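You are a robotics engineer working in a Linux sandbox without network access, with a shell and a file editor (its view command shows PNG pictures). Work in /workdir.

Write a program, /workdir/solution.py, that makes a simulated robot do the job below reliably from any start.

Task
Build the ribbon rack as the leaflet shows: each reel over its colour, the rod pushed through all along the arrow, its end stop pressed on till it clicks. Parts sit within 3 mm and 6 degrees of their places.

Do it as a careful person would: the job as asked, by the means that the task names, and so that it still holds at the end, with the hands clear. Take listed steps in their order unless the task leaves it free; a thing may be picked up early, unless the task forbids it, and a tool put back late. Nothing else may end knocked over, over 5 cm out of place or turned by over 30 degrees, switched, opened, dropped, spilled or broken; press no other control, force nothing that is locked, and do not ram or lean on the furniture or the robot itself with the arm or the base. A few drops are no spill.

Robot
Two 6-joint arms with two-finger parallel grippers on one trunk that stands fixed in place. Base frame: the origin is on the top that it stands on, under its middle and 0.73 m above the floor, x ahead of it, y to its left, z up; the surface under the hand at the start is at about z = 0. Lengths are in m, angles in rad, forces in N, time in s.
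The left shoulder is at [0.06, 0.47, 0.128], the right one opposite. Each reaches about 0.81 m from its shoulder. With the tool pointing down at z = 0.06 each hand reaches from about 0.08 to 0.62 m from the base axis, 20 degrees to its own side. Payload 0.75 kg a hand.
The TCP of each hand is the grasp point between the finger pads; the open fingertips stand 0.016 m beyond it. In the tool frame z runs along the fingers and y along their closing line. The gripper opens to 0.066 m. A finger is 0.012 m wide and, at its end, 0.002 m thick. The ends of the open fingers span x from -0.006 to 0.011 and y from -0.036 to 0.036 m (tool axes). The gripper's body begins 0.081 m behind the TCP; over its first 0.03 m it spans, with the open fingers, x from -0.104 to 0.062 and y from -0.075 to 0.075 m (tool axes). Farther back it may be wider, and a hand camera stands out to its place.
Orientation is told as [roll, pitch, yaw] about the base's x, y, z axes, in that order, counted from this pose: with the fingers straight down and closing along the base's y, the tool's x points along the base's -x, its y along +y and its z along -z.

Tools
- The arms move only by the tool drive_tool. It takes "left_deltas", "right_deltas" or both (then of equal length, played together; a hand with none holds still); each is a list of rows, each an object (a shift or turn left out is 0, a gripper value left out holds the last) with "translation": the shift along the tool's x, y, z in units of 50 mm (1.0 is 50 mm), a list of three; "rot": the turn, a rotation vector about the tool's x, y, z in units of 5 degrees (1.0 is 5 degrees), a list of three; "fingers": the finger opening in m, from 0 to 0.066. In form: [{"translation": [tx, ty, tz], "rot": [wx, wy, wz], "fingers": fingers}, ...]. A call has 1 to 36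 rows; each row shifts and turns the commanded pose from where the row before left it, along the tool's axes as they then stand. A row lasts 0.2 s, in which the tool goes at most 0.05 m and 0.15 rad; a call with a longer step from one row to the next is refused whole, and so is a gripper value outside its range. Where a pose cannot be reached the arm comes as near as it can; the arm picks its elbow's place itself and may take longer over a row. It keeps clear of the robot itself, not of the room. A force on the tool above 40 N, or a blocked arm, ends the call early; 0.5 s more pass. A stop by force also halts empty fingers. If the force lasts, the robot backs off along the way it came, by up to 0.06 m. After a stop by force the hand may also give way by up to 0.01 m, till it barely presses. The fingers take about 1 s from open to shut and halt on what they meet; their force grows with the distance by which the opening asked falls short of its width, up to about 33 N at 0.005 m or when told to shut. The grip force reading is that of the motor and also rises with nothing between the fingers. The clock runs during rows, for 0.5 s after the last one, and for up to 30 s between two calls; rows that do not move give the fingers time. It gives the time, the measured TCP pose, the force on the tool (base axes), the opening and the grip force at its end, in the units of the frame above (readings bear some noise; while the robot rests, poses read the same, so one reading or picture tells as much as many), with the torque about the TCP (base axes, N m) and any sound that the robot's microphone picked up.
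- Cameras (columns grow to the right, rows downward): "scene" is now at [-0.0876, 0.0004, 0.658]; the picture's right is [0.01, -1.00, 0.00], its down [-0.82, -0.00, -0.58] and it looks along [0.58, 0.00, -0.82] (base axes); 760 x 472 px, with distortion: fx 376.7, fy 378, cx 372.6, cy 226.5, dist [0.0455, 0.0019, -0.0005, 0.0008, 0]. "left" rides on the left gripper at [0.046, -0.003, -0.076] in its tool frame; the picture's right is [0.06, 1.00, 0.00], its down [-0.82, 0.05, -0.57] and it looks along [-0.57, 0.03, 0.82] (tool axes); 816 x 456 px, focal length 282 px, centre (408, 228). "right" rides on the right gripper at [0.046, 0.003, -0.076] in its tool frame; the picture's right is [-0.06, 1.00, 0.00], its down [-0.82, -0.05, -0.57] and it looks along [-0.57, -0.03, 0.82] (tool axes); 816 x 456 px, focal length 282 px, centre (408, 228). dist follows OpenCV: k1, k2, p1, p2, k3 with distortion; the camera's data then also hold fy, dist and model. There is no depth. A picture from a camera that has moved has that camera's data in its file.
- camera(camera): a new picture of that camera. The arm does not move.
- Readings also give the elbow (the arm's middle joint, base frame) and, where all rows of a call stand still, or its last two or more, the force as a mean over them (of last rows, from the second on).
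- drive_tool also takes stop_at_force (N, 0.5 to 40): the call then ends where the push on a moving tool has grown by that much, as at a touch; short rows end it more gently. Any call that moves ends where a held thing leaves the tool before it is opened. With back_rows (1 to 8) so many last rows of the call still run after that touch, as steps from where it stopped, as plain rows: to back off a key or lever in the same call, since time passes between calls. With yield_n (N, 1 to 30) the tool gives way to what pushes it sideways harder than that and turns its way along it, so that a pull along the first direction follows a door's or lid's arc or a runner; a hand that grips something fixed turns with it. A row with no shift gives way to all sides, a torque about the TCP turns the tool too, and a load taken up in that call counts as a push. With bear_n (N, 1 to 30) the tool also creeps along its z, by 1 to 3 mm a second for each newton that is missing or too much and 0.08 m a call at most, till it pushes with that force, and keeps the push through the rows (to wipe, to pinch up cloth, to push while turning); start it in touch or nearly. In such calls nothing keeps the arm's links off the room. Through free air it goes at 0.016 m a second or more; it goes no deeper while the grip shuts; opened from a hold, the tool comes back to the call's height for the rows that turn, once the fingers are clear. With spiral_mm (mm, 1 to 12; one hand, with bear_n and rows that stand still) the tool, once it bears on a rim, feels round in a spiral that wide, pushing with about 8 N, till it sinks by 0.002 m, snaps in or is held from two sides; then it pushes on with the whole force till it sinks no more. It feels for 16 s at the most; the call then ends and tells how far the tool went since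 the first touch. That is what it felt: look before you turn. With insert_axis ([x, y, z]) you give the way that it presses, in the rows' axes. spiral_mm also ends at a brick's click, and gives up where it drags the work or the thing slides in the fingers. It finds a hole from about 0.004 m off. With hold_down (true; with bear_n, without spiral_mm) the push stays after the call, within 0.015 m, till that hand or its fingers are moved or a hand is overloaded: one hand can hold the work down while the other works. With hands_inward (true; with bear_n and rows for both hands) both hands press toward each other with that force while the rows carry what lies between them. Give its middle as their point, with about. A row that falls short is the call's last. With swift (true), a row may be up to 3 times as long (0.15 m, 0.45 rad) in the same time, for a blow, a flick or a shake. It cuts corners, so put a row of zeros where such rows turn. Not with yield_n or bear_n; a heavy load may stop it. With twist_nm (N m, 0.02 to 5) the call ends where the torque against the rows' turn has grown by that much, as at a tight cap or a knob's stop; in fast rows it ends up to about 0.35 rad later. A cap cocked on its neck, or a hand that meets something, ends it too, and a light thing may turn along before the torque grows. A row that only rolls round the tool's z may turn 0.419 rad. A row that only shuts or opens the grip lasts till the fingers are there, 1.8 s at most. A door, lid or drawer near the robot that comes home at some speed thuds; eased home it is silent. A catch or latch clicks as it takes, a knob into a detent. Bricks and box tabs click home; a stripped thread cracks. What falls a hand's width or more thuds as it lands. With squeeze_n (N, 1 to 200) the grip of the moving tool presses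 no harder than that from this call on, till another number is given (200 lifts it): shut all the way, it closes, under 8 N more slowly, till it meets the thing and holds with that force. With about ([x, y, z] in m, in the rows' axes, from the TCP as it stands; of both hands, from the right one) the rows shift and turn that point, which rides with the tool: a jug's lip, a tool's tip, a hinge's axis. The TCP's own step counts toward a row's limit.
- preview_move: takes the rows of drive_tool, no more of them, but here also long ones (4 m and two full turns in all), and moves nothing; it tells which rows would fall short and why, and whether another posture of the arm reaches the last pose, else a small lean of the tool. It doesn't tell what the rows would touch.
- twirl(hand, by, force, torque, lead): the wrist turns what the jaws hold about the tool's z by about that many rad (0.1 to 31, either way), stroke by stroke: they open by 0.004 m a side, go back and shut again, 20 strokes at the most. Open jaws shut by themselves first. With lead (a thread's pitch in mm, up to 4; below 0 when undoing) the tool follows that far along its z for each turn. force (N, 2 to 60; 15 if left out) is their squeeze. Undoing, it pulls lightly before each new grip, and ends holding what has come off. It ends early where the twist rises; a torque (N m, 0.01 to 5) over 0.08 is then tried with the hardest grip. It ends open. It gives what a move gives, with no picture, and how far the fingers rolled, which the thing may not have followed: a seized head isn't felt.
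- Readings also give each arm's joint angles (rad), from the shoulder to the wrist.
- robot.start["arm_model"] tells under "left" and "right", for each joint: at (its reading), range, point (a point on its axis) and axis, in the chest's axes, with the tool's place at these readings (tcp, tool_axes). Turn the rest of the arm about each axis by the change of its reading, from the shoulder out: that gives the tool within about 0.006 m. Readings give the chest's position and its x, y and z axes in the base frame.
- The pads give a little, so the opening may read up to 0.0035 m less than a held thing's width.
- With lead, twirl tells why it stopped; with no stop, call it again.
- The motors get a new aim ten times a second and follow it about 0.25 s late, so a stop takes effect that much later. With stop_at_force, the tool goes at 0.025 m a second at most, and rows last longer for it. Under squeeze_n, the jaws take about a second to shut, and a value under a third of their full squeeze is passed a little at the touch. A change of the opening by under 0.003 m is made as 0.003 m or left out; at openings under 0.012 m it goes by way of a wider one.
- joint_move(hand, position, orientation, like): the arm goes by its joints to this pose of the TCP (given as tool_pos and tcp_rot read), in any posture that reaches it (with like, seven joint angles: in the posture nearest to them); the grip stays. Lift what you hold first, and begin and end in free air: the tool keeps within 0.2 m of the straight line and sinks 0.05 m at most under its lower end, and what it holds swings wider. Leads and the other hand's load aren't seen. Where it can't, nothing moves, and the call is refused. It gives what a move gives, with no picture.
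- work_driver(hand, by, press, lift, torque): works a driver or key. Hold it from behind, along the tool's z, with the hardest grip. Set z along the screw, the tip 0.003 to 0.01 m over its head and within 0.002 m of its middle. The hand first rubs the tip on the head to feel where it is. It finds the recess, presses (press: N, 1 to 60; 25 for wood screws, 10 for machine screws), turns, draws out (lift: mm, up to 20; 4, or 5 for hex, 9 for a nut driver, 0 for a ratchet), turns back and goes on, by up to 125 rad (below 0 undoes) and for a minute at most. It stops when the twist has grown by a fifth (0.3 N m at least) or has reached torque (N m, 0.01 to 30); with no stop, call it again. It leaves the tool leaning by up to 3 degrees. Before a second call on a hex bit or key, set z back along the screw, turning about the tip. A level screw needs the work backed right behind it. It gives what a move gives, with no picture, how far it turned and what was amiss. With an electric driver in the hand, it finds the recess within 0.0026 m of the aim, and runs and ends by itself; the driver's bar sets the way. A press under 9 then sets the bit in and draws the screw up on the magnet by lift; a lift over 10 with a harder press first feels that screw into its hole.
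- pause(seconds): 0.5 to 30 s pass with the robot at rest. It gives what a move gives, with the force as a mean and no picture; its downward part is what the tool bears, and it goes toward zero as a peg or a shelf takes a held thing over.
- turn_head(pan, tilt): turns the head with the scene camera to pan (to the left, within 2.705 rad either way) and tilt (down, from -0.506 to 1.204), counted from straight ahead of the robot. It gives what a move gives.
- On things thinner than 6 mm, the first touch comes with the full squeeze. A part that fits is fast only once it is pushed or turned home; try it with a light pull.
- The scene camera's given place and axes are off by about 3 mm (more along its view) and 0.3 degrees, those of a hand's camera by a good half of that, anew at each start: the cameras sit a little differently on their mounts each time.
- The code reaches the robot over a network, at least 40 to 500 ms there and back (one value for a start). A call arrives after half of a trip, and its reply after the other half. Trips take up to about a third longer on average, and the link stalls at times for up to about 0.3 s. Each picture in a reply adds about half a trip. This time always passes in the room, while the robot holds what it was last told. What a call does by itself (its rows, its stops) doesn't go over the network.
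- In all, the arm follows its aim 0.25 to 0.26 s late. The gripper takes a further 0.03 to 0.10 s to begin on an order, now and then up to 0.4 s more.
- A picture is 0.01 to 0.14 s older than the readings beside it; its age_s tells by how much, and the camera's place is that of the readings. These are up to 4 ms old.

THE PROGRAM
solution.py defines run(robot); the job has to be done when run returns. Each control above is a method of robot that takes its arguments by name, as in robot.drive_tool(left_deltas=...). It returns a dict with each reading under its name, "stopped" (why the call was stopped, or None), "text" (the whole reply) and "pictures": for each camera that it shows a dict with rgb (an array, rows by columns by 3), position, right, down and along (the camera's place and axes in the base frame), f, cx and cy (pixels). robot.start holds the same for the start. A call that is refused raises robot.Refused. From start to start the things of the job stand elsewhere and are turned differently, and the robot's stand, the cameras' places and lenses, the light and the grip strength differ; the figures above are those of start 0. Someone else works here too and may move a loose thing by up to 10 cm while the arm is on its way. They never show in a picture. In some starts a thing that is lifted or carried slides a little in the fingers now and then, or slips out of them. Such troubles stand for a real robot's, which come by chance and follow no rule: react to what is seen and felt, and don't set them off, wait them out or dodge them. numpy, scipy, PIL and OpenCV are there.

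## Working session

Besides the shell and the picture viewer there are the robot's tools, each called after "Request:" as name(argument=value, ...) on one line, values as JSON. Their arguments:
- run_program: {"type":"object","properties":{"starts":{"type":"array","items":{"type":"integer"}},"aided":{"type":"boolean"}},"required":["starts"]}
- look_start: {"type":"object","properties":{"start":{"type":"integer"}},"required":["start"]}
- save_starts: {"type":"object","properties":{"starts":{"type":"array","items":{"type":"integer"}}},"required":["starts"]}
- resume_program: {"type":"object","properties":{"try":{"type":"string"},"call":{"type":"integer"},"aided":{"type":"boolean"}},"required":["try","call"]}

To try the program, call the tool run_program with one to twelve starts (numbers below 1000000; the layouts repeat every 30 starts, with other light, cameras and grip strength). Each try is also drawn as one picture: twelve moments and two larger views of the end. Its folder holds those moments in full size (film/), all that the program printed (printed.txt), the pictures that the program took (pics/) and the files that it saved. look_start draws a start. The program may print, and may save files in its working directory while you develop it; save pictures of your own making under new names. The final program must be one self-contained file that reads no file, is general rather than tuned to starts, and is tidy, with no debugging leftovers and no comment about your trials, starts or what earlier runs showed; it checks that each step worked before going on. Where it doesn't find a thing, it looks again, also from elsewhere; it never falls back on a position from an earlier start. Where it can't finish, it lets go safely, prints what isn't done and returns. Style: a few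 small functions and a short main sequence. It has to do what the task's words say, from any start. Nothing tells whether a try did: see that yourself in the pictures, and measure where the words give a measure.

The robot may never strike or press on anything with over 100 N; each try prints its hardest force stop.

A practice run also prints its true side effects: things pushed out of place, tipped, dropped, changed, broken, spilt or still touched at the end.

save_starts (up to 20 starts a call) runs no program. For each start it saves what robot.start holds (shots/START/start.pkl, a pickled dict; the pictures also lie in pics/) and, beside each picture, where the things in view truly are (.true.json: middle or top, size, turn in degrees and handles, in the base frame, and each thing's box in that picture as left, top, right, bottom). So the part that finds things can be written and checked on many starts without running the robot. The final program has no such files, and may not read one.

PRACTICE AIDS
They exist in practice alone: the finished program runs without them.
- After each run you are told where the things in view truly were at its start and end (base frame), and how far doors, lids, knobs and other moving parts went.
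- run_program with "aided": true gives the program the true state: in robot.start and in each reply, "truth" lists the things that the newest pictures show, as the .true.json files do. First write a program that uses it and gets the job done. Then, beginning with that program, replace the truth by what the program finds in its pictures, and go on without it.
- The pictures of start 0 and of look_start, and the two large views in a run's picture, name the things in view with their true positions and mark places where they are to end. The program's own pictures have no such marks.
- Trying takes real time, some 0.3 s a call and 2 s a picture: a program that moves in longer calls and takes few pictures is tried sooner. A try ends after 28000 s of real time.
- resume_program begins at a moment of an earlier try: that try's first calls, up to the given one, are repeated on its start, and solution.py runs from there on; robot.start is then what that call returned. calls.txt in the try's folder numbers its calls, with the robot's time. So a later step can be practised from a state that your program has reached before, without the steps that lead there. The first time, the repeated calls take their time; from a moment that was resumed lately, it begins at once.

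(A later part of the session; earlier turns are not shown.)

Request:
run_program(starts=[64,65,66,69,72,74,75,81], aided=true)

```text
start 64: the program ran to its end; ended at 1711 s after 884 calls; force stops 0; side effects: none; picture: runs/046_start64/film.png
truly, at the start (base frame, m): rack base middle [0.398, -0.056, 0.021], turned -75.0 degrees; divider middle [0.241, 0.324, 0.037], turned -113.0 degrees; divider middle [0.224, 0.284, 0.037], turned -113.0 degrees; divider middle [0.206, 0.244, 0.037], turned -113.0 degrees; divider middle [0.189, 0.203, 0.037], turned -113.0 degrees; divider middle [0.171, 0.163, 0.037], turned -113.0 degrees; divider middle [0.154, 0.122, 0.037], turned -113.0 degrees; red ribbon reel middle [0.438, 0.229, 0.034], turned 1.0 degrees; yellow ribbon reel middle [0.435, 0.394, 0.034], turned 1.0 degrees; green ribbon reel middle [0.438, 0.174, 0.034], turned 1.0 degrees; blue ribbon reel middle [0.437, 0.284, 0.034], turned 1.0 degrees; purple ribbon reel middle [0.436, 0.339, 0.034], turned 1.0 degrees; reel rod middle [0.231, -0.362, 0.025], turned -15.0 degrees; guide bar middle [0.505, -0.412, 0.005], turned -98.0 degrees; brass inch scale middle [0.223, -0.114, 0.019], turned -66.0 degrees; black end stop middle [0.28, -0.373, 0.016], turned 165.0 degrees
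truly, at the end (base frame, m): rack base middle [0.398, -0.056, 0.021], turned -74.0 degrees; divider middle [0.389, 0.045, 0.041], turned -74.0 degrees; divider middle [0.399, 0.007, 0.041], turned -74.0 degrees; divider middle [0.41, -0.032, 0.041], turned -74.0 degrees; divider middle [0.421, -0.07, 0.041], turned 106.0 degrees; divider middle [0.432, -0.109, 0.041], turned 106.0 degrees; divider middle [0.443, -0.148, 0.041], turned 106.0 degrees; red ribbon reel middle [0.394, 0.025, 0.053], turned -165.0 degrees; yellow ribbon reel middle [0.405, -0.014, 0.053], turned -165.0 degrees; green ribbon reel middle [0.416, -0.052, 0.053], turned -165.0 degrees; blue ribbon reel middle [0.427, -0.09, 0.053], turned -165.0 degrees; purple ribbon reel middle [0.438, -0.126, 0.053], turned -164.0 degrees; reel rod middle [0.417, -0.054, 0.056], turned -164.0 degrees; guide bar middle [0.372, -0.063, 0.031], turned -74.0 degrees; brass inch scale middle [0.353, -0.072, 0.031], turned -74.0 degrees; black end stop middle [0.383, 0.063, 0.056], turned 16.0 degrees
divider 4: the divider does not go in

start 65: the program ran to its end; ended at 1106 s after 636 calls; force stops 0; side effects: none; picture: runs/046_start65/film.png
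truly, at the start (base frame, m): rack base middle [0.393, -0.003, 0.021], turned -114.0 degrees; divider middle [0.263, 0.4, 0.037], turned -114.0 degrees; divider middle [0.245, 0.36, 0.037], turned -114.0 degrees; divider middle [0.227, 0.32, 0.037], turned -114.0 degrees; divider middle [0.209, 0.28, 0.037], turned -114.0 degrees; divider middle [0.191, 0.24, 0.037], turned -114.0 degrees; divider middle [0.173, 0.199, 0.037], turned -114.0 degrees; red ribbon reel middle [0.383, 0.286, 0.034], turned -18.0 degrees; yellow ribbon reel middle [0.434, 0.443, 0.034], turned -18.0 degrees; green ribbon reel middle [0.366, 0.234, 0.034], turned -18.0 degrees; blue ribbon reel middle [0.4, 0.339, 0.034], turned -18.0 degrees; purple ribbon reel middle [0.417, 0.391, 0.034], turned -18.0 degrees; reel rod middle [0.174, -0.29, 0.025], turned 5.0 degrees; guide bar middle [0.408, -0.372, 0.005], turned -95.0 degrees; brass inch scale middle [0.208, -0.027, 0.019], turned -86.0 degrees; black end stop middle [0.225, -0.285, 0.016], turned -175.0 degrees
truly, at the end (base frame, m): rack base middle [0.396, 0.0, 0.021], turned -113.0 degrees; divider middle [0.451, 0.084, 0.041], turned -113.0 degrees; divider middle [0.436, 0.048, 0.041], turned -113.0 degrees; divider middle [0.42, 0.011, 0.041], turned 67.0 degrees; divider middle [0.405, -0.026, 0.041], turned -113.0 degrees; divider middle [0.389, -0.062, 0.041], turned -113.0 degrees; divider middle [0.373, -0.099, 0.041], turned -113.0 degrees; red ribbon reel middle [0.443, 0.065, 0.053], turned 157.0 degrees; yellow ribbon reel middle [0.428, 0.029, 0.053], turned 157.0 degrees; green ribbon reel middle [0.412, -0.008, 0.053], turned 157.0 degrees; blue ribbon reel middle [0.397, -0.045, 0.053], turned 157.0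 degrees; purple ribbon reel middle [0.381, -0.08, 0.053], turned 157.0 degrees; reel rod middle [0.411, -0.01, 0.056], turned 157.0 degrees; guide bar middle [0.371, 0.011, 0.031], turned 67.0 degrees; brass inch scale middle [0.351, 0.018, 0.025], turned -113.0 degrees; black end stop middle [0.459, 0.102, 0.056], turned 157.0 degrees
divider 4: the divider does not go in

start 66: the program ran to its end; ended at 462 s after 224 calls; force stops 0; side effects: none; picture: runs/046_start66/film.png
truly, at the start (base frame, m): rack base middle [0.344, -0.059, 0.021], turned -97.0 degrees; divider middle [0.212, 0.34, 0.037], turned -120.0 degrees; divider middle [0.19, 0.302, 0.037], turned -120.0 degrees; divider middle [0.168, 0.264, 0.037], turned -120.0 degrees; divider middle [0.146, 0.226, 0.037], turned -120.0 degrees; divider middle [0.124, 0.188, 0.037], turned -120.0 degrees; divider middle [0.102, 0.15, 0.037], turned -120.0 degrees; red ribbon reel middle [0.342, 0.229, 0.034], turned -4.0 degrees; yellow ribbon reel middle [0.353, 0.394, 0.034], turned -4.0 degrees; green ribbon reel middle [0.338, 0.174, 0.034], turned -4.0 degrees; blue ribbon reel middle [0.346, 0.284, 0.034], turned -4.0 degrees; purple ribbon reel middle [0.349, 0.339, 0.034], turned -4.0 degrees; reel rod middle [0.216, -0.407, 0.025], turned 2.0 degrees; guide bar middle [0.522, -0.377, 0.005], turned -160.0 degrees; brass inch scale middle [0.199, -0.089, 0.019], turned -114.0 degrees; black end stop middle [0.267, -0.403, 0.016], turned -178.0 degrees
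truly, at the end (base frame, m): rack base middle [0.345, -0.06, 0.021], turned -97.0 degrees; divider middle [0.212, 0.341, 0.037], turned -120.0 degrees; divider middle [0.19, 0.302, 0.037], turned -120.0 degrees; divider middle [0.168, 0.264, 0.037], turned -120.0 degrees; divider middle [0.146, 0.226, 0.037], turned -120.0 degrees; divider middle [0.124, 0.188, 0.037], turned -120.0 degrees; divider middle [0.306, -0.136, 0.047], turned 82.0 degrees; red ribbon reel middle [0.342, 0.229, 0.034], turned -4.0 degrees; yellow ribbon reel middle [0.353, 0.394, 0.034], turned -4.0 degrees; green ribbon reel middle [0.338, 0.174, 0.034], turned -4.0 degrees; blue ribbon reel middle [0.346, 0.284, 0.034], turned -4.0 degrees; purple ribbon reel middle [0.349, 0.339, 0.034], turned -4.0 degrees; reel rod middle [0.216, -0.407, 0.025], turned 2.0 degrees; guide bar middle [0.522, -0.377, 0.005], turned -160.0 degrees; brass inch scale middle [0.199, -0.089, 0.019], turned -114.0 degrees; black end stop middle [0.267, -0.403, 0.016], turned -178.0 degrees
divider 1: the divider does not go in
divider 1: the divider does not go in
divider 1: the divider does not go in
divider 1: the divider does not go in
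Not done: divider 1, divider 2, divider 3, divider 4, divider 5, divider 6, purple reel, blue reel, green reel, yellow reel, red reel, threading the rod, pushing the rod home, end stop, guide bar, scale (the divider does not go in).

start 69: the program ran to its end; ended at 1710 s after 745 calls; force stops 0; side effects: none; picture: runs/046_start69/film.png
truly, at the start (base frame, m): rack base middle [0.389, -0.055, 0.021], turned -102.0 degrees; divider middle [0.277, 0.397, 0.037], turned -91.0 degrees; divider middle [0.276, 0.353, 0.037], turned -91.0 degrees; divider middle [0.276, 0.309, 0.037], turned -91.0 degrees; divider middle [0.275, 0.265, 0.037], turned -91.0 degrees; divider middle [0.274, 0.221, 0.037], turned -91.0 degrees; divider middle [0.273, 0.177, 0.037], turned -91.0 degrees; red ribbon reel middle [0.431, 0.228, 0.034], turned -8.0 degrees; yellow ribbon reel middle [0.455, 0.391, 0.034], turned -8.0 degrees; green ribbon reel middle [0.424, 0.174, 0.034], turned -8.0 degrees; blue ribbon reel middle [0.439, 0.282, 0.034], turned -8.0 degrees; purple ribbon reel middle [0.447, 0.337, 0.034], turned -8.0 degrees; reel rod middle [0.207, -0.383, 0.025], turned 0.0 degrees; guide bar middle [0.483, -0.43, 0.005], turned -98.0 degrees; brass inch scale middle [0.24, -0.108, 0.019], turned -75.0 degrees; black end stop middle [0.258, -0.381, 0.016], turned -180.0 degrees
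truly, at the end (base frame, m): rack base middle [0.396, -0.048, 0.021], turned -103.0 degrees; divider middle [0.436, 0.045, 0.041], turned 77.0 degrees; divider middle [0.427, 0.007, 0.041], turned -103.0 degrees; divider middle [0.419, -0.032, 0.041], turned -103.0 degrees; divider middle [0.41, -0.071, 0.041], turned -103.0 degrees; divider middle [0.401, -0.11, 0.041], turned -103.0 degrees; divider middle [0.393, -0.149, 0.041], turned -103.0 degrees; red ribbon reel middle [0.432, 0.025, 0.053], turned 167.0 degrees; yellow ribbon reel middle [0.423, -0.013, 0.053], turned 167.0 degrees; green ribbon reel middle [0.414, -0.052, 0.053], turned 167.0 degrees; blue ribbon reel middle [0.405, -0.091, 0.053], turned 167.0 degrees; purple ribbon reel middle [0.397, -0.129, 0.053], turned 166.0 degrees; reel rod middle [0.414, -0.054, 0.056], turned 167.0 degrees; guide bar middle [0.37, -0.042, 0.031], turned 77.0 degrees; brass inch scale middle [0.35, -0.037, 0.025], turned -103.0 degrees; black end stop middle [0.441, 0.065, 0.056], turned 153.0 degrees
divider 2: the divider does not go in

start 72: the program ran to its end; ended at 1763 s after 749 calls; force stops 0; side effects: none; picture: runs/046_start72/film.png
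truly, at the start (base frame, m): rack base middle [0.38, -0.042, 0.021], turned 101.0 degrees; divider middle [0.16, 0.346, 0.037], turned -72.0 degrees; divider middle [0.174, 0.304, 0.037], turned -72.0 degrees; divider middle [0.188, 0.262, 0.037], turned -72.0 degrees; divider middle [0.201, 0.22, 0.037], turned -72.0 degrees; divider middle [0.215, 0.179, 0.037], turned -72.0 degrees; divider middle [0.229, 0.137, 0.037], turned -72.0 degrees; red ribbon reel middle [0.428, 0.253, 0.034], turned 13.0 degrees; yellow ribbon reel middle [0.39, 0.414, 0.034], turned 13.0 degrees; green ribbon reel middle [0.44, 0.199, 0.034], turned 13.0 degrees; blue ribbon reel middle [0.415, 0.306, 0.034], turned 13.0 degrees; purple ribbon reel middle [0.403, 0.36, 0.034], turned 13.0 degrees; reel rod middle [0.188, -0.351, 0.025], turned -2.0 degrees; guide bar middle [0.384, -0.376, 0.005], turned 99.0 degrees; brass inch scale middle [0.222, -0.102, 0.019], turned -93.0 degrees; black end stop middle [0.24, -0.352, 0.016], turned 178.0 degrees
truly, at the end (base frame, m): rack base middle [0.38, -0.042, 0.021], turned 101.0 degrees; divider middle [0.344, 0.053, 0.041], turned 101.0 degrees; divider middle [0.351, 0.012, 0.041], turned 101.0 degrees; divider middle [0.359, -0.026, 0.041], turned -79.0 degrees; divider middle [0.366, -0.065, 0.041], turned -79.0 degrees; divider middle [0.374, -0.105, 0.041], turned -79.0 degrees; divider middle [0.381, -0.144, 0.041], turned 101.0 degrees; red ribbon reel middle [0.378, -0.125, 0.051], turned 11.0 degrees; yellow ribbon reel middle [0.37, -0.085, 0.051], turned -169.0 degrees; green ribbon reel middle [0.363, -0.046, 0.052], turned -169.0 degrees; blue ribbon reel middle [0.355, -0.009, 0.051], turned -169.0 degrees;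 purple ribbon reel middle [0.348, 0.031, 0.051], turned 10.0 degrees; reel rod middle [0.333, 0.084, 0.064], turned 71.0 degrees; guide bar middle [0.384, -0.376, 0.005], turned 99.0 degrees; brass inch scale middle [0.222, -0.102, 0.019], turned -93.0 degrees; black end stop middle [0.24, -0.352, 0.016], turned 178.0 degrees
divider 5: the divider does not go in
pushing the rod home: the rod is not where it was
pushing the rod home: the rod was not gripped
pushing the rod home: the rod was not gripped
pushing the rod home: the rod was not gripped
Not done: pushing the rod home, end stop, guide bar, scale (the rod was not gripped).

start 74: the program ran to its end; ended at 1865 s after 843 calls; force stops 0; side effects: none; picture: runs/046_start74/film.png
truly, at the start (base frame, m): rack base middle [0.277, -0.065, 0.021], turned 105.0 degrees; divider middle [0.092, 0.309, 0.037], turned -93.0 degrees; divider middle [0.089, 0.265, 0.037], turned -93.0 degrees; divider middle [0.087, 0.221, 0.037], turned -93.0 degrees; divider middle [0.085, 0.177, 0.037], turned -93.0 degrees; divider middle [0.082, 0.133, 0.037], turned -93.0 degrees; divider middle [0.08, 0.089, 0.037], turned -93.0 degrees; red ribbon reel middle [0.324, 0.235, 0.034], turned -9.0 degrees; yellow ribbon reel middle [0.349, 0.398, 0.034], turned -9.0 degrees; green ribbon reel middle [0.316, 0.181, 0.034], turned -9.0 degrees; blue ribbon reel middle [0.332, 0.29, 0.034], turned -9.0 degrees; purple ribbon reel middle [0.341, 0.344, 0.034], turned -9.0 degrees; reel rod middle [0.187, -0.406, 0.025], turned 8.0 degrees; guide bar middle [0.371, -0.366, 0.005], turned -80.0 degrees; brass inch scale middle [0.106, -0.058, 0.019], turned -108.0 degrees; black end stop middle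 [0.238, -0.397, 0.016], turned -172.0 degrees
truly, at the end (base frame, m): rack base middle [0.277, -0.068, 0.021], turned 105.0 degrees; divider middle [0.234, 0.024, 0.041], turned -75.0 degrees; divider middle [0.245, -0.014, 0.041], turned -75.0 degrees; divider middle [0.255, -0.053, 0.041], turned -75.0 degrees; divider middle [0.265, -0.091, 0.041], turned -75.0 degrees; divider middle [0.276, -0.13, 0.041], turned 105.0 degrees; divider middle [0.286, -0.168, 0.041], turned 105.0 degrees; red ribbon reel middle [0.281, -0.149, 0.053], turned -165.0 degrees; yellow ribbon reel middle [0.271, -0.11, 0.053], turned -165.0 degrees; green ribbon reel middle [0.26, -0.072, 0.053], turned 15.0 degrees; blue ribbon reel middle [0.25, -0.033, 0.053], turned -165.0 degrees; purple ribbon reel middle [0.239, 0.004, 0.053], turned 15.0 degrees; reel rod middle [0.26, -0.07, 0.056], turned 15.0 degrees; guide bar middle [0.304, -0.061, 0.031], turned -75.0 degrees; brass inch scale middle [0.324, -0.055, 0.025], turned 105.0 degrees; black end stop middle [0.291, -0.188, 0.056], turned 15.0 degrees
divider 1: the divider does not go in

start 75: the program ran to its end; ended at 1626 s after 764 calls; force stops 0; side effects: none; picture: runs/046_start75/film.png
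truly, at the start (base frame, m): rack base middle [0.33, -0.013, 0.021], turned -69.0 degrees; divider middle [0.219, 0.43, 0.037], turned -105.0 degrees; divider middle [0.208, 0.387, 0.037], turned -105.0 degrees; divider middle [0.197, 0.345, 0.037], turned -105.0 degrees; divider middle [0.185, 0.302, 0.037], turned -105.0 degrees; divider middle [0.174, 0.26, 0.037], turned -105.0 degrees; divider middle [0.162, 0.217, 0.037], turned -105.0 degrees; red ribbon reel middle [0.352, 0.254, 0.034], turned -13.0 degrees; yellow ribbon reel middle [0.39, 0.415, 0.034], turned -13.0 degrees; green ribbon reel middle [0.34, 0.201, 0.034], turned -13.0 degrees; blue ribbon reel middle [0.365, 0.308, 0.034], turned -13.0 degrees; purple ribbon reel middle [0.377, 0.361, 0.034], turned -13.0 degrees; reel rod middle [0.214, -0.336, 0.025], turned 24.0 degrees; guide bar middle [0.361, -0.317, 0.005], turned -95.0 degrees; brass inch scale middle [0.17, 0.013, 0.019], turned -69.0 degrees; black end stop middle [0.26, -0.314, 0.016], turned -156.0 degrees
truly, at the end (base frame, m): rack base middle [0.33, -0.013, 0.021], turned -69.0 degrees; divider middle [0.311, 0.087, 0.041], turned -69.0 degrees; divider middle [0.325, 0.05, 0.041], turned 111.0 degrees; divider middle [0.339, 0.012, 0.041], turned 111.0 degrees; divider middle [0.353, -0.025, 0.041], turned 111.0 degrees; divider middle [0.368, -0.062, 0.041], turned 111.0 degrees; divider middle [0.382, -0.099, 0.041], turned 111.0 degrees; red ribbon reel middle [0.319, 0.069, 0.053], turned 21.0 degrees; yellow ribbon reel middle [0.333, 0.032, 0.053], turned 21.0 degrees; green ribbon reel middle [0.346, -0.006, 0.053], turned 20.0 degrees; blue ribbon reel middle [0.36, -0.042, 0.053], turned 20.0 degrees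; purple ribbon reel middle [0.374, -0.079, 0.053], turned 21.0 degrees; reel rod middle [0.348, -0.01, 0.056], turned -159.0 degrees; guide bar middle [0.304, -0.023, 0.031], turned -69.0 degrees; brass inch scale middle [0.285, -0.03, 0.025], turned -69.0 degrees; black end stop middle [0.305, 0.103, 0.056], turned -159.0 degrees
end stop: the end stop was not gripped
guide bar: the right arm was stopped: stopped in row 11 (right hand): the held thing left the tool; the commanded pose is now the measured one

start 81: the program ran to its end; ended at 1483 s after 719 calls; force stops 0; side effects: none; picture: runs/046_start81/film.png
truly, at the start (base frame, m): rack base middle [0.342, -0.054, 0.021], turned -90.0 degrees; divider middle [0.218, 0.364, 0.037], turned -70.0 degrees; divider middle [0.234, 0.323, 0.037], turned -70.0 degrees; divider middle [0.249, 0.282, 0.037], turned -70.0 degrees; divider middle [0.264, 0.24, 0.037], turned -70.0 degrees; divider middle [0.28, 0.199, 0.037], turned -70.0 degrees; divider middle [0.295, 0.158, 0.037], turned -70.0 degrees; red ribbon reel middle [0.467, 0.238, 0.034], turned -14.0 degrees; yellow ribbon reel middle [0.507, 0.398, 0.034], turned -14.0 degrees; green ribbon reel middle [0.453, 0.185, 0.034], turned -14.0 degrees; blue ribbon reel middle [0.48, 0.291, 0.034], turned -14.0 degrees; purple ribbon reel middle [0.493, 0.345, 0.034], turned -14.0 degrees; reel rod middle [0.238, -0.393, 0.025], turned 17.0 degrees; guide bar middle [0.042, -0.217, 0.005], turned -97.0 degrees; brass inch scale middle [0.227, -0.09, 0.019], turned -98.0 degrees; black end stop middle [0.287, -0.377, 0.016], turned -163.0 degrees
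truly, at the end (base frame, m): rack base middle [0.345, -0.049, 0.021], turned -89.0 degrees; divider middle [0.36, 0.051, 0.041], turned 91.0 degrees; divider middle [0.361, 0.011, 0.041], turned 91.0 degrees; divider middle [0.362, -0.029, 0.041], turned -89.0 degrees; divider middle [0.363, -0.069, 0.041], turned 91.0 degrees; divider middle [0.364, -0.109, 0.041], turned 91.0 degrees; divider middle [0.365, -0.149, 0.041], turned 91.0 degrees; red ribbon reel middle [0.36, 0.032, 0.053], turned -179.0 degrees; yellow ribbon reel middle [0.361, -0.008, 0.053], turned -179.0 degrees; green ribbon reel middle [0.362, -0.049, 0.053], turned -179.0 degrees; blue ribbon reel middle [0.363, -0.087, 0.053], turned -179.0 degrees; purple ribbon reel middle [0.364, -0.129, 0.053], turned -179.0 degrees; reel rod middle [0.362, -0.053, 0.056], turned 1.0 degrees; guide bar middle [0.042, -0.217, 0.005], turned -97.0 degrees; brass inch scale middle [0.227, -0.09, 0.019], turned -98.0 degrees; black end stop middle [0.359, 0.069, 0.056], turned -179.0 degrees
guide bar: the right arm was stopped: stopped in row 16 (right hand): the arm was blocked (upper arm on something outside); the commanded pose is now the measured one
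guide bar: the right arm was stopped: stopped in row 16 (right hand): the arm was blocked (upper arm on something outside); the commanded pose is now the measured one
guide bar: the right arm was stopped: stopped in row 17 (right hand): the arm was blocked (upper arm on something outside); the commanded pose is now the measured one
guide bar: the right arm was stopped: stopped in row 18 (right hand): the arm was blocked (upper arm on something outside); the commanded pose is now the measured one
Not done: guide bar, scale (the right arm was stopped: stopped in row 18 (right hand): the arm was blocked (upper arm on something outside); the commanded pose is now the measured one).
```

```bash
cd /workdir; for s in 64 65 66 69 72 74 75 81; do echo "== $s"; grep -h "INSERT divider" runs/046_start$s/log.txt | cut -c1-110; done
```

```text
== 64
 INSERT divider 0 [0.3 -0.1 0.8 -0.2 0.0 0.5] [  6.9 -15.3  -2.8]
 INSERT divider 0 [-1.5 4.7 8.5 1.2 0.5 -0.1] [-4.8 -3.3 19.2]
 INSERT divider 1 [0.1 2.9 1.0 0.2 0.5 -0.1] [4.4 2.3 4.3]
 INSERT divider 0 [0.1 1.9 2.6 0.2 -0.3 0.2] [  7.2 -14.   -2.1]
 INSERT divider 0 [0.5 0.4 1.9 -0.2 0.0 -0.1] [3.  1.3 3.5]
 INSERT divider 0 [0.3 -1.2 3.5 0.2 -0.1 0.1] [  4.3 -11.9   1.1]
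 INSERT divider 0 [0.3 0.0 -0.0 -0.2 -0.2 -0.1] [0.4 0.5 4.9]
 INSERT divider 0 [0.1 4.1 3.0 0.4 -0.4 0.6] [  8.6 -14.9  -1.3]
 INSERT divider 0 [-1.9 3.3 15.1 1.5 0.3 -0.1] [-4.2 -7.1 19.1]
 INSERT divider 1 [0.4 5.9 7.6 1.5 0.3 -0.4] [ 0.4 -1.3 10.8]
 INSERT divider 0 [-0.1 0.3 -0.1 -0.1 0.1 -0.3] [4.3 7.  9.1]
 INSERT divider 0 [-5.0 1.3 9.0 0.1 0.6 -0.3] [-9.  11.   6.7]
 INSERT divider 1 [-2.6 -0.1 1.8 -0.4 0.3 -0.2] [-8.2  9.3  1.4]
 INSERT divider 0 [-0.4 0.3 3.2 0.2 0.0 -0.1] [-9.  12.2 -0.2]
== 65
 INSERT divider 0 [-0.3 2.5 4.5 -0.2 0.1 0.1] [  9.6 -16.   -3.2]
 INSERT divider 0 [-0.2 1.0 1.0 -0.7 0.4 -0.4] [ -4.  -10.3   1.6]
 INSERT divider 0 [0.4 1.6 5.5 -0.1 -0.1 0.1] [  6.2 -14.7  -3.1]
 INSERT divider 1 [0.3 1.6 1.0 -0.1 0.1 -0.0] [  7.8 -16.8  -2.6]
 INSERT divider 0 [-0.2 2.0 3.3 -0.0 -0.3 0.1] [  7.9 -16.2  -3.6]
 INSERT divider 0 [-1.1 -0.7 10.0 -0.1 -0.2 -0.1] [-15.9  21.   11.4]
 INSERT divider 1 [-0.9 -0.7 9.9 -0.3 0.1 -0.1] [-15.2  19.9   9.4]
 INSERT divider 0 [0.2 1.0 0.7 0.0 0.1 0.1] [  9.9 -13.8  -3.2]
 INSERT divider 0 [0.0 0.7 3.0 0.2 -0.2 0.0] [ 11.6 -15.1  -1.2]
 INSERT divider 0 [0.1 1.1 -0.9 0.1 -0.3 0.0] [ 11.9 -13.1  -1.8]
== 66
 INSERT divider 0 [0.6 -2.0 4.1 0.1 0.4 0.2] [ 2.6 -9.6  0.4]
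 INSERT divider 0 [-0.6 5.7 6.4 0.6 0.5 -0.1] [ -5.4 -10.2  16.5]
 INSERT divider 1 [-0.5 3.8 5.3 -0.1 0.4 -0.4] [-3.6 -7.2  7.7]
 INSERT divider 0 [-0.6 6.5 7.2 0.7 0.7 -0.1] [-5.3 -9.2 15.3]
 INSERT divider 1 [-1.3 15.3 12.5 1.7 1.3 -0.8] [ -2.2 -10.7  20.6]
 INSERT divider 0 [-0.1 0.6 5.3 -0.2 -0.1 -0.4] [-5.4 -9.5  7.1]
 INSERT divider 1 [0.6 4.5 7.9 0.6 -0.0 -0.2] [-5.6 -8.4  9.9]
 INSERT divider 0 [-2.1 0.3 10.2 0.2 0.1 0.1] [ -8.9 -10.5  13.9]
 INSERT divider 1 [-0.4 -1.2 9.4 -0.2 -0.3 0.1] [-10.5 -13.3  15.4]
== 69
 INSERT divider 0 [0.1 0.9 1.7 0.2 0.6 0.3] [  3.8 -11.4   0.3]
 INSERT divider 0 [-0.4 2.8 1.1 0.7 -0.1 0.2] [ -9.8 -13.2  10.7]
 INSERT divider 0 [0.2 1.1 7.6 0.5 0.8 0.2] [ 1.6 -7.5  1.6]
 INSERT divider 1 [0.2 1.1 8.3 0.6 0.3 0.2] [ 2.2 -7.1  0.8]
 INSERT divider 0 [-0.2 1.3 2.6 0.1 0.2 -0.0] [ -8.2 -10.8   1. ]
 INSERT divider 0 [0.1 0.9 3.5 0.0 0.7 0.0] [  2.8 -10.1  -1.7]
 INSERT divider 0 [-0.1 1.1 -0.7 0.0 0.4 0.0] [ -5.9 -11.    1.8]
 INSERT divider 0 [0.9 6.6 5.7 1.0 -0.3 0.1] [  4.8 -13.6   0.8]
 INSERT divider 1 [0.5 1.9 3.2 0.5 0.0 0.2] [  5.  -14.   -0.9]
 INSERT divider 0 [-0.6 3.2 3.1 0.3 -0.3 0.2] [ 10.3 -16.1  -2.1]
 INSERT divider 0 [-1.3 0.7 12.6 -0.5 -0.3 -0.4] [-16.1  19.4  13. ]
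 INSERT divider 1 [-0.9 2.2 3.1 0.0 -0.2 -0.4] [-10.3  14.7   1.8]
== 72
 INSERT divider 0 [-0.1 1.3 1.1 -0.4 -0.1 0.3] [  6.4 -15.8  -3. ]
 INSERT divider 0 [0.2 -0.2 -0.5 -0.1 -0.0 -0.1] [-9.8 -8.8  1.7]
 INSERT divider 0 [-0.1 0.8 2.4 0.2 0.4 0.3] [  6.9 -13.9  -2.4]
 INSERT divider 0 [-0.3 0.6 1.0 0.1 -0.5 0.1] [ 1.2 -0.3  3.3]
 INSERT divider 0 [-0.1 0.5 2.0 0.2 0.3 0.2] [  8.4 -12.8  -2.4]
 INSERT divider 0 [0.3 0.6 -0.6 0.0 -0.2 -0.3] [ 0.6 -1.2  2.2]
 INSERT divider 0 [-0.0 0.5 1.5 0.3 0.4 -0.0] [  6.4 -14.1  -2.6]
 INSERT divider 0 [-0.3 0.8 2.5 -0.4 -0.2 -0.0] [-2.9 -6.9  1.7]
 INSERT divider 0 [1.4 -6.8 10.2 0.8 -0.1 -0.5] [-6.5 -1.3 12.5]
 INSERT divider 1 [1.4 5.8 14.3 1.1 -0.7 -0.2] [ 1.5 -7.6 11.3]
 INSERT divider 0 [-0.1 1.1 -0.4 0.1 -0.1 0.2] [  5.1 -15.4  -2.9]
 INSERT divider 0 [-1.2 0.0 -0.9 0.2 0.5 0.4] [-10.   14.2   5.9]
== 74
 INSERT divider 0 [0.2 0.4 1.3 -0.1 -0.3 -0.2] [-8.2 11.7  1.5]
 INSERT divider 0 [-0.2 -1.8 5.1 -0.3 -0.1 -0.1] [-5.6 -6.3  8.3]
 INSERT divider 1 [-0.3 -2.6 8.2 -0.6 -0.3 -0.2] [ -8.3 -10.9  23.5]
 INSERT divider 0 [-0.0 -0.3 0.8 -0.1 0.2 0.1] [-6.3 -5.7 -1.3]
 INSERT divider 0 [0.1 0.8 1.5 -0.3 -0.8 -0.1] [-7.8 15.   0.4]
 INSERT divider 0 [0.1 0.3 0.2 -0.3 0.2 0.1] [-5.9 -7.3  1.9]
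 INSERT divider 0 [-0.1 0.3 1.8 -0.7 -0.7 -0.0] [-7.1 12.7 -0.6]
 INSERT divider 0 [-0.4 0.6 -0.3 0.2 0.1 0.1] [-2.2 -1.5  1. ]
 INSERT divider 0 [0.0 -0.3 1.9 -0.4 -0.9 0.0] [-6.6 12.3  0.5]
 INSERT divider 0 [-0.5 0.6 1.0 -0.3 -0.0 0.1] [0.2 0.2 3.4]
 INSERT divider 0 [-1.2 0.5 9.7 -0.4 -0.1 -0.1] [-8.3 16.2  9.9]
 INSERT divider 1 [0.1 0.8 1.9 -0.1 -0.7 -0.3] [-7.  13.4  0.3]
 INSERT divider 0 [0.8 -0.3 1.0 -0.4 -0.2 0.2] [  6.4 -15.6  -2. ]
== 75
 INSERT divider 0 [0.1 0.4 1.4 -1.1 0.3 -0.2] [  7.3 -14.3  -2.8]
 INSERT divider 0 [0.1 0.2 -0.3 -0.2 0.5 0.1] [2.3 2.3 3.1]
 INSERT divider 0 [0.3 0.2 1.1 -0.6 0.1 -0.3] [  6.5 -13.1  -1. ]
 INSERT divider 0 [0.1 0.4 -0.0 -0.0 0.7 -0.0] [3.6 1.6 5. ]
 INSERT divider 0 [-0.1 -0.3 -0.4 0.2 -0.4 -0.1] [  8.8 -14.   -0.5]
 INSERT divider 0 [-0.1 0.3 -0.1 -0.2 0.7 0.4] [2.3 2.4 4.2]
 INSERT divider 0 [-0.3 -1.9 -0.4 -0.2 -0.6 0.0] [-8.2 15.4  2.6]
 INSERT divider 0 [-0.1 -0.1 -1.0 -0.1 -0.7 0.1] [-7.8 12.6  0.6]
 INSERT divider 0 [0.4 0.1 2.3 -0.3 -0.2 -0.1] [ 6.6 -9.7 -1.6]
== 81
 INSERT divider 0 [-0.2 0.8 2.4 0.1 0.1 0.1] [  7.1 -14.3  -2.3]
 INSERT divider 0 [0.2 0.7 1.4 -0.2 0.5 -0.1] [3.3 3.5 4.8]
 INSERT divider 0 [-0.4 1.7 1.8 0.4 0.1 -0.1] [  7.1 -14.8  -2.9]
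 INSERT divider 0 [0.3 0.5 -0.5 -0.2 -0.1 -0.1] [2.  2.4 4.8]
 INSERT divider 0 [-0.3 0.7 3.9 0.0 0.1 -0.2] [  7.2 -14.9  -1.8]
 INSERT divider 0 [-0.1 0.8 0.2 0.1 0.4 -0.3] [-2.9 -6.8  1.2]
 INSERT divider 0 [-0.2 0.2 2.8 0.5 0.1 -0.3] [-7.1 16.6  1.3]
 INSERT divider 0 [0.6 0.3 2.9 -0.2 0.0 -0.2] [  6.1 -14.7  -2.2]
 INSERT divider 0 [-0.0 0.5 2.0 0.4 0.0 -0.2] [  8.4 -13.3  -2.4]
```

```bash
cd /workdir && head -c 5000 runs/046_start66/log.txt; ls runs/046_start66 | head -40 | tr '\n' ' '; cat mont.py
```

```text
calibrate 0.81 [-0.3 1.8 -2.4 -0.0 0.0 0.1]
calibrate 0.91 [-0.5 -0.1 0.2 -0.0 -0.1 -0.1]
   find base 9784 0.88 0.66 0.88 0.88
   find guide bar 8247 0.87 0.82 0.87 0.87
   find divider tray 7858 0.82 0.82 0.70 0.82
   find rod tray 7623 0.89 0.78 0.78 0.90
   find scale holder 6714 0.80 0.80 0.80 0.73
   find reel tray 6538 0.73 0.73 0.68 0.69
[[-0.39 -0.36 -0.39 -0.63 -0.43]
 [-0.72 -0.49 -0.4  -0.38 -0.43]
 [-0.44 -0.74 -0.44 -0.36 -0.35]
 [-0.53 -0.38 -0.37 -0.5  -0.77]
 [-0.37 -0.48 -0.78 -0.38 -0.34]]
   find reel tray 80 0.75 0.74 0.55 0.51
  [d000_scene call 5]
SAVED divider 1 after call 5 time 3.80
PLAN divider [('left', 15, -60), ('right', 16, 100)]
 WAY left 15.00 1.00 0.00 12 [-71.0, 30.0, 97.0, -20.0, 78.0, 148.0] [-65.0, 49.0, 63.0, 31.0, 56.0, -74.0]
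  sight left divider tray 0.73 442 [-1.9 -1.8 0.3 0.5 -1.2 -2.5]
  sight left divider tray 0.66 488 [-0.4 -0.1 -0.3 -0.0 0.1 0.1]
  measure left divider 0.79 124 [-0.1 -0.4 0.0 0.1 -0.0 0.4]
  [d001_pick call 14]
   settle 0 [0.9 -0.4 2.3 0.2 0.0 0.2]
  at part [0.7 -0.1 -0.4 0.3 0.0 0.1]
  hold 10.80 [-0.0 -0.4 1.5 -0.5 0.0 0.0]
  sight left base 0.90 1039 [-0.5 0.2 1.4 1.9 -0.1 -1.5]
  measure left divider 0.48 89 [0.5 -0.1 -0.0 -0.2 0.1 0.0]
  sight left base 0.90 1012 [-0.3 -0.1 -0.1 -0.0 0.0 -0.0]
  measure left divider 0.58 89 [0.0 -0.1 0.0 0.0 -0.0 -0.0]
  [d002_above call 26]
   settle 0 [-0.1 -2.3 -1.2 -0.4 -0.0 0.1]
   settle 1 [-0.3 -2.2 -1.3 -0.1 0.1 0.0]
   settle 2 [-0.2 -0.6 -2.2 -0.3 0.1 -0.1]
  sight left base 0.89 890 [-1.7 -0.8 1.2 0.5 0.1 0.3]
  measure left divider 0.31 64 [-0.1 0.0 -0.0 -0.1 0.1 -0.0]
  [d003_in call 33]
 INSERT divider 0 [0.6 -2.0 4.1 0.1 0.4 0.2] [ 2.6 -9.6  0.4]
  sight left base 0.90 746 [0.3 -0.1 -0.1 -0.0 0.2 0.0]
  measure left divider 0.88 87 [0.5 0.0 -0.5 -0.2 -0.4 -0.1]
 SEATED divider True [0.5 0.0 -0.5 -0.2 -0.4 -0.1]
  [d004_seated call 37]
 WAY right 16.00 0.00 0.00 12 [63.0, 53.0, 52.0, -20.0, 69.0, 76.0] [55.0, 27.0, 97.0, -23.0, 49.0, 75.0]
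  sight right base 0.87 1111 [-3.4 2.1 -1.2 2.3 -3.7 0.3]
  sight right base 0.88 1100 [0.3 0.8 -0.5 -0.2 -0.3 -0.1]
  measure right divider 0.83 112 [-0.2 0.1 0.0 -0.1 0.1 0.4]
  [d005_pick call 46]
   settle 0 [3.4 -0.6 3.8 0.3 0.2 -0.2]
   settle 1 [0.3 -1.0 2.0 0.2 0.1 -0.1]
  at part [-0.2 -0.4 0.3 0.1 -0.1 0.1]
  hold 10.80 [0.0 0.3 0.2 -0.1 0.0 0.0]
  sight right base 0.86 959 [0.0 -0.1 0.3 0.6 1.1 -1.4]
  measure right divider 0.67 78 [-0.0 0.3 0.0 0.3 0.1 0.0]
  sight right base 0.83 872 [0.6 0.4 -0.2 -0.0 -0.1 -0.2]
  measure right divider 0.65 78 [0.0 0.1 -0.0 0.1 0.1 0.0]
  [d006_above call 58]
   settle 0 [0.7 1.0 0.1 -0.0 -0.1 -0.1]
  sight right base 0.82 752 [-1.3 1.6 -1.4 -0.5 -0.3 -0.0]
  measure right divider 0.56 60 [0.1 0.1 0.0 -0.0 0.0 0.0]
  [d007_in call 64]
 INSERT divider 0 [-0.6 5.7 6.4 0.6 0.5 -0.1] [ -5.4 -10.2  16.5]
  sight right base 0.83 936 [1.4 -1.7 1.6 0.5 0.4 0.1]
  measure right divider 0.48 78 [0.0 -0.1 0.0 -0.5 0.1 -0.0]
  [d008_above call 67]
   settle 0 [0.7 -0.3 -1.4 -0.1 -0.2 0.2]
  sight right base 0.83 737 [-1.5 1.7 -1.5 -0.5 -0.5 -0.0]
  measure right divider 0.50 61 [0.0 -0.0 0.0 -0.1 0.1 0.0]
  [d009_in call 71]
 INSERT divider 1 [-0.5 3.8 5.3 -0.1 0.4 -0.4] [-3.6 -7.2  7.7]
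TROUBLE divider 1 the divider does not go in
SAVED divider 1 trouble4 after call 78 time 165.40
   find base 1086 0.88 0.65 0.87 0.88
   find divider tray 568 0.83 0.75 0.72 0.83
   find reel tray 821 0.75 0.75 0.74 0.73
   find rod tray 1074 0.89 0.79 0.89 0.79
   find guide bar 334 0.87 0.87 0.87 0.82
   find scale holder 250 0.79 0.79 0.79 0.73
  [d010_scene call 87]
PLAN divider [('right', 16, 100)]
 WAY right 16.00 0.00 0.00 12 [63.0, 25.0, 97.0, -24.0, 53.0, 83.0] [55.0, 27.0, 97.0, -24.0, 49.0, 76.0]
  sight right base 0.84 1088 [-1.5 0.1 -0.6 -0.2 -0.3 0.5]
  sight right base 0.83 930 [0.3 0.0 0.4 -0.1 0.1 -0.2]
  measure right divider 0.89 123 [-2.1 -6.8 0.3 0.1 0.2 -0.4]
  [d011_pick call 95]
   settle 0 [0.5 -0.6 1.3 0.1 0.2 0.0]
  at part [0.2 -0.7 -0.7 -0.4 0.1 0.2]
  hold 10.80 [-0.0 -0.4 2.1 0.1 -0.0 -0.0]
  sight right base 0.86 999 [2.1 -1.4 1.6 0.8 0.8 -0.5]
  measure right divider 0.68 79 [0.1 -0.1 0.0 0.1 0.1 -0.0]
  sight right base 0.84 865 [0.3 0.1 0.1 -0.0 -0.1 -0.2]
  measure right divider 0.63 80 [0.0 -0.1 -0.0 0.2 0.1 -0.0]
  [d012_above call 105]
   settle 0 [0.6 0.1 -2.1 -0.1 -0.1 0.0]
  sight right base 0.82 765 [-1.2 1.8 -1.5 -0.5 -0.3 -0.0]
  measure right divider 0.57 62 [0.1 -0.1 -0.0 -0.1 0.1 0.0]
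  [d013_in call 110]
 INSERT divider 0 [-0.6 6.5 7.2 0.7 0.7 -0.1] [-5.3 -9.2 15.3]
  sight right base 0.82 923 [1.3 -2.0 1.5 0.5 0.3 0.1]
  measure right divider 0.43 81 [0.0 -0.3 0.0 -0.3 0.1 -0.0]
  [d014_above call 113]
   settle 0 [1.3 0.9 -0.2 0.1 0.0 -0.4]
   settle 1 [0.0 -0.2 0.6 0.2 -0.0 0.2]
  sight right base 0.87 871 [-1.4 1.9 -1.7 -0.5 -0.2 -0.0]
  measure right divider 0.25 81 [-0.3 -0.0 0.0 -0.0 0.2 -0.0]
  [d015_in call 119]
 INSERT divider 1 [-1.3 15.3 12.5 1.7 1.3 -0.8] [ -2.2 -10.7  20.6]calls.txt d000_scene.jpg d001_pick.jpg d002_above.jpg d003_in.jpg d004_seated.jpg d005_pick.jpg d006_above.jpg d007_in.jpg d008_above.jpg d009_in.jpg d010_scene.jpg d011_pick.jpg d012_above.jpg d013_in.jpg d014_above.jpg d015_in.jpg d016_scene.jpg d017_pick.jpg d018_above.jpg d019_in.jpg d020_above.jpg d021_in.jpg d022_scene.jpg d023_pick.jpg d024_above.jpg d025_in.jpg d026_above.jpg d027_in.jpg divider_1.state divider_1_trouble2.state divider_1_trouble3.state divider_1_trouble4.state film film.png log.pkl log.txt pics printed.txt sights.pkl import sys, cv2, pickle, numpy as np
def load(f):
    if f.endswith('.pkl'):
        d = pickle.load(open(f,'rb')); a = d['pic']['rgb'][..., ::-1]; cam = d.get('cam')
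    else:
        a = cv2.imread(f); cam = 'scene' if 'scene' in f else 'h'
    return a
def mont(files, cols=2, scale=1.0, out='v/a.png', crop=None, rot=False):
    ims = []
    for f in files:
        a = load(f) if isinstance(f, str) else f
        if crop: a = a[crop[1]:crop[3], crop[0]:crop[2]]
        if rot: a = cv2.rotate(a, cv2.ROTATE_180)
        a = cv2.resize(a, None, fx=scale, fy=scale, interpolation=cv2.INTER_CUBIC if scale > 1 else cv2.INTER_AREA)
        if isinstance(f, str): cv2.putText(a, f.split('/')[-1][:-4], (3, 14), 0, 0.5, (0, 255, 255), 1)
        ims.append(a)
    H = max(a.shape[0] for a in ims); W = max(a.shape[1] for a in ims)
    R = -(-len(ims)//cols)
    m = np.zeros((R*H, cols*W, 3), np.uint8)
    for i, a in enumerate(ims):
        m[i//cols*H:i//cols*H+a.shape[0], i%cols*W:i%cols*W+a.shape[1]] = a
    cv2.imwrite(out, m)
if __name__ == '__main__':
    import argparse
    p = argparse.ArgumentParser(); p.add_argument('files', nargs='+'); p.add_argument('-c', type=int, default=2); p.add_argument('-s', type=float, default=1); p.add_argument('-o', default='v/a.png'); p.add_argument('-k', type=int, nargs=4); p.add_argument('-r', action='store_true')
    a = p.parse_args(); mont(a.files, a.c, a.s, a.o, a.k, a.r)
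```

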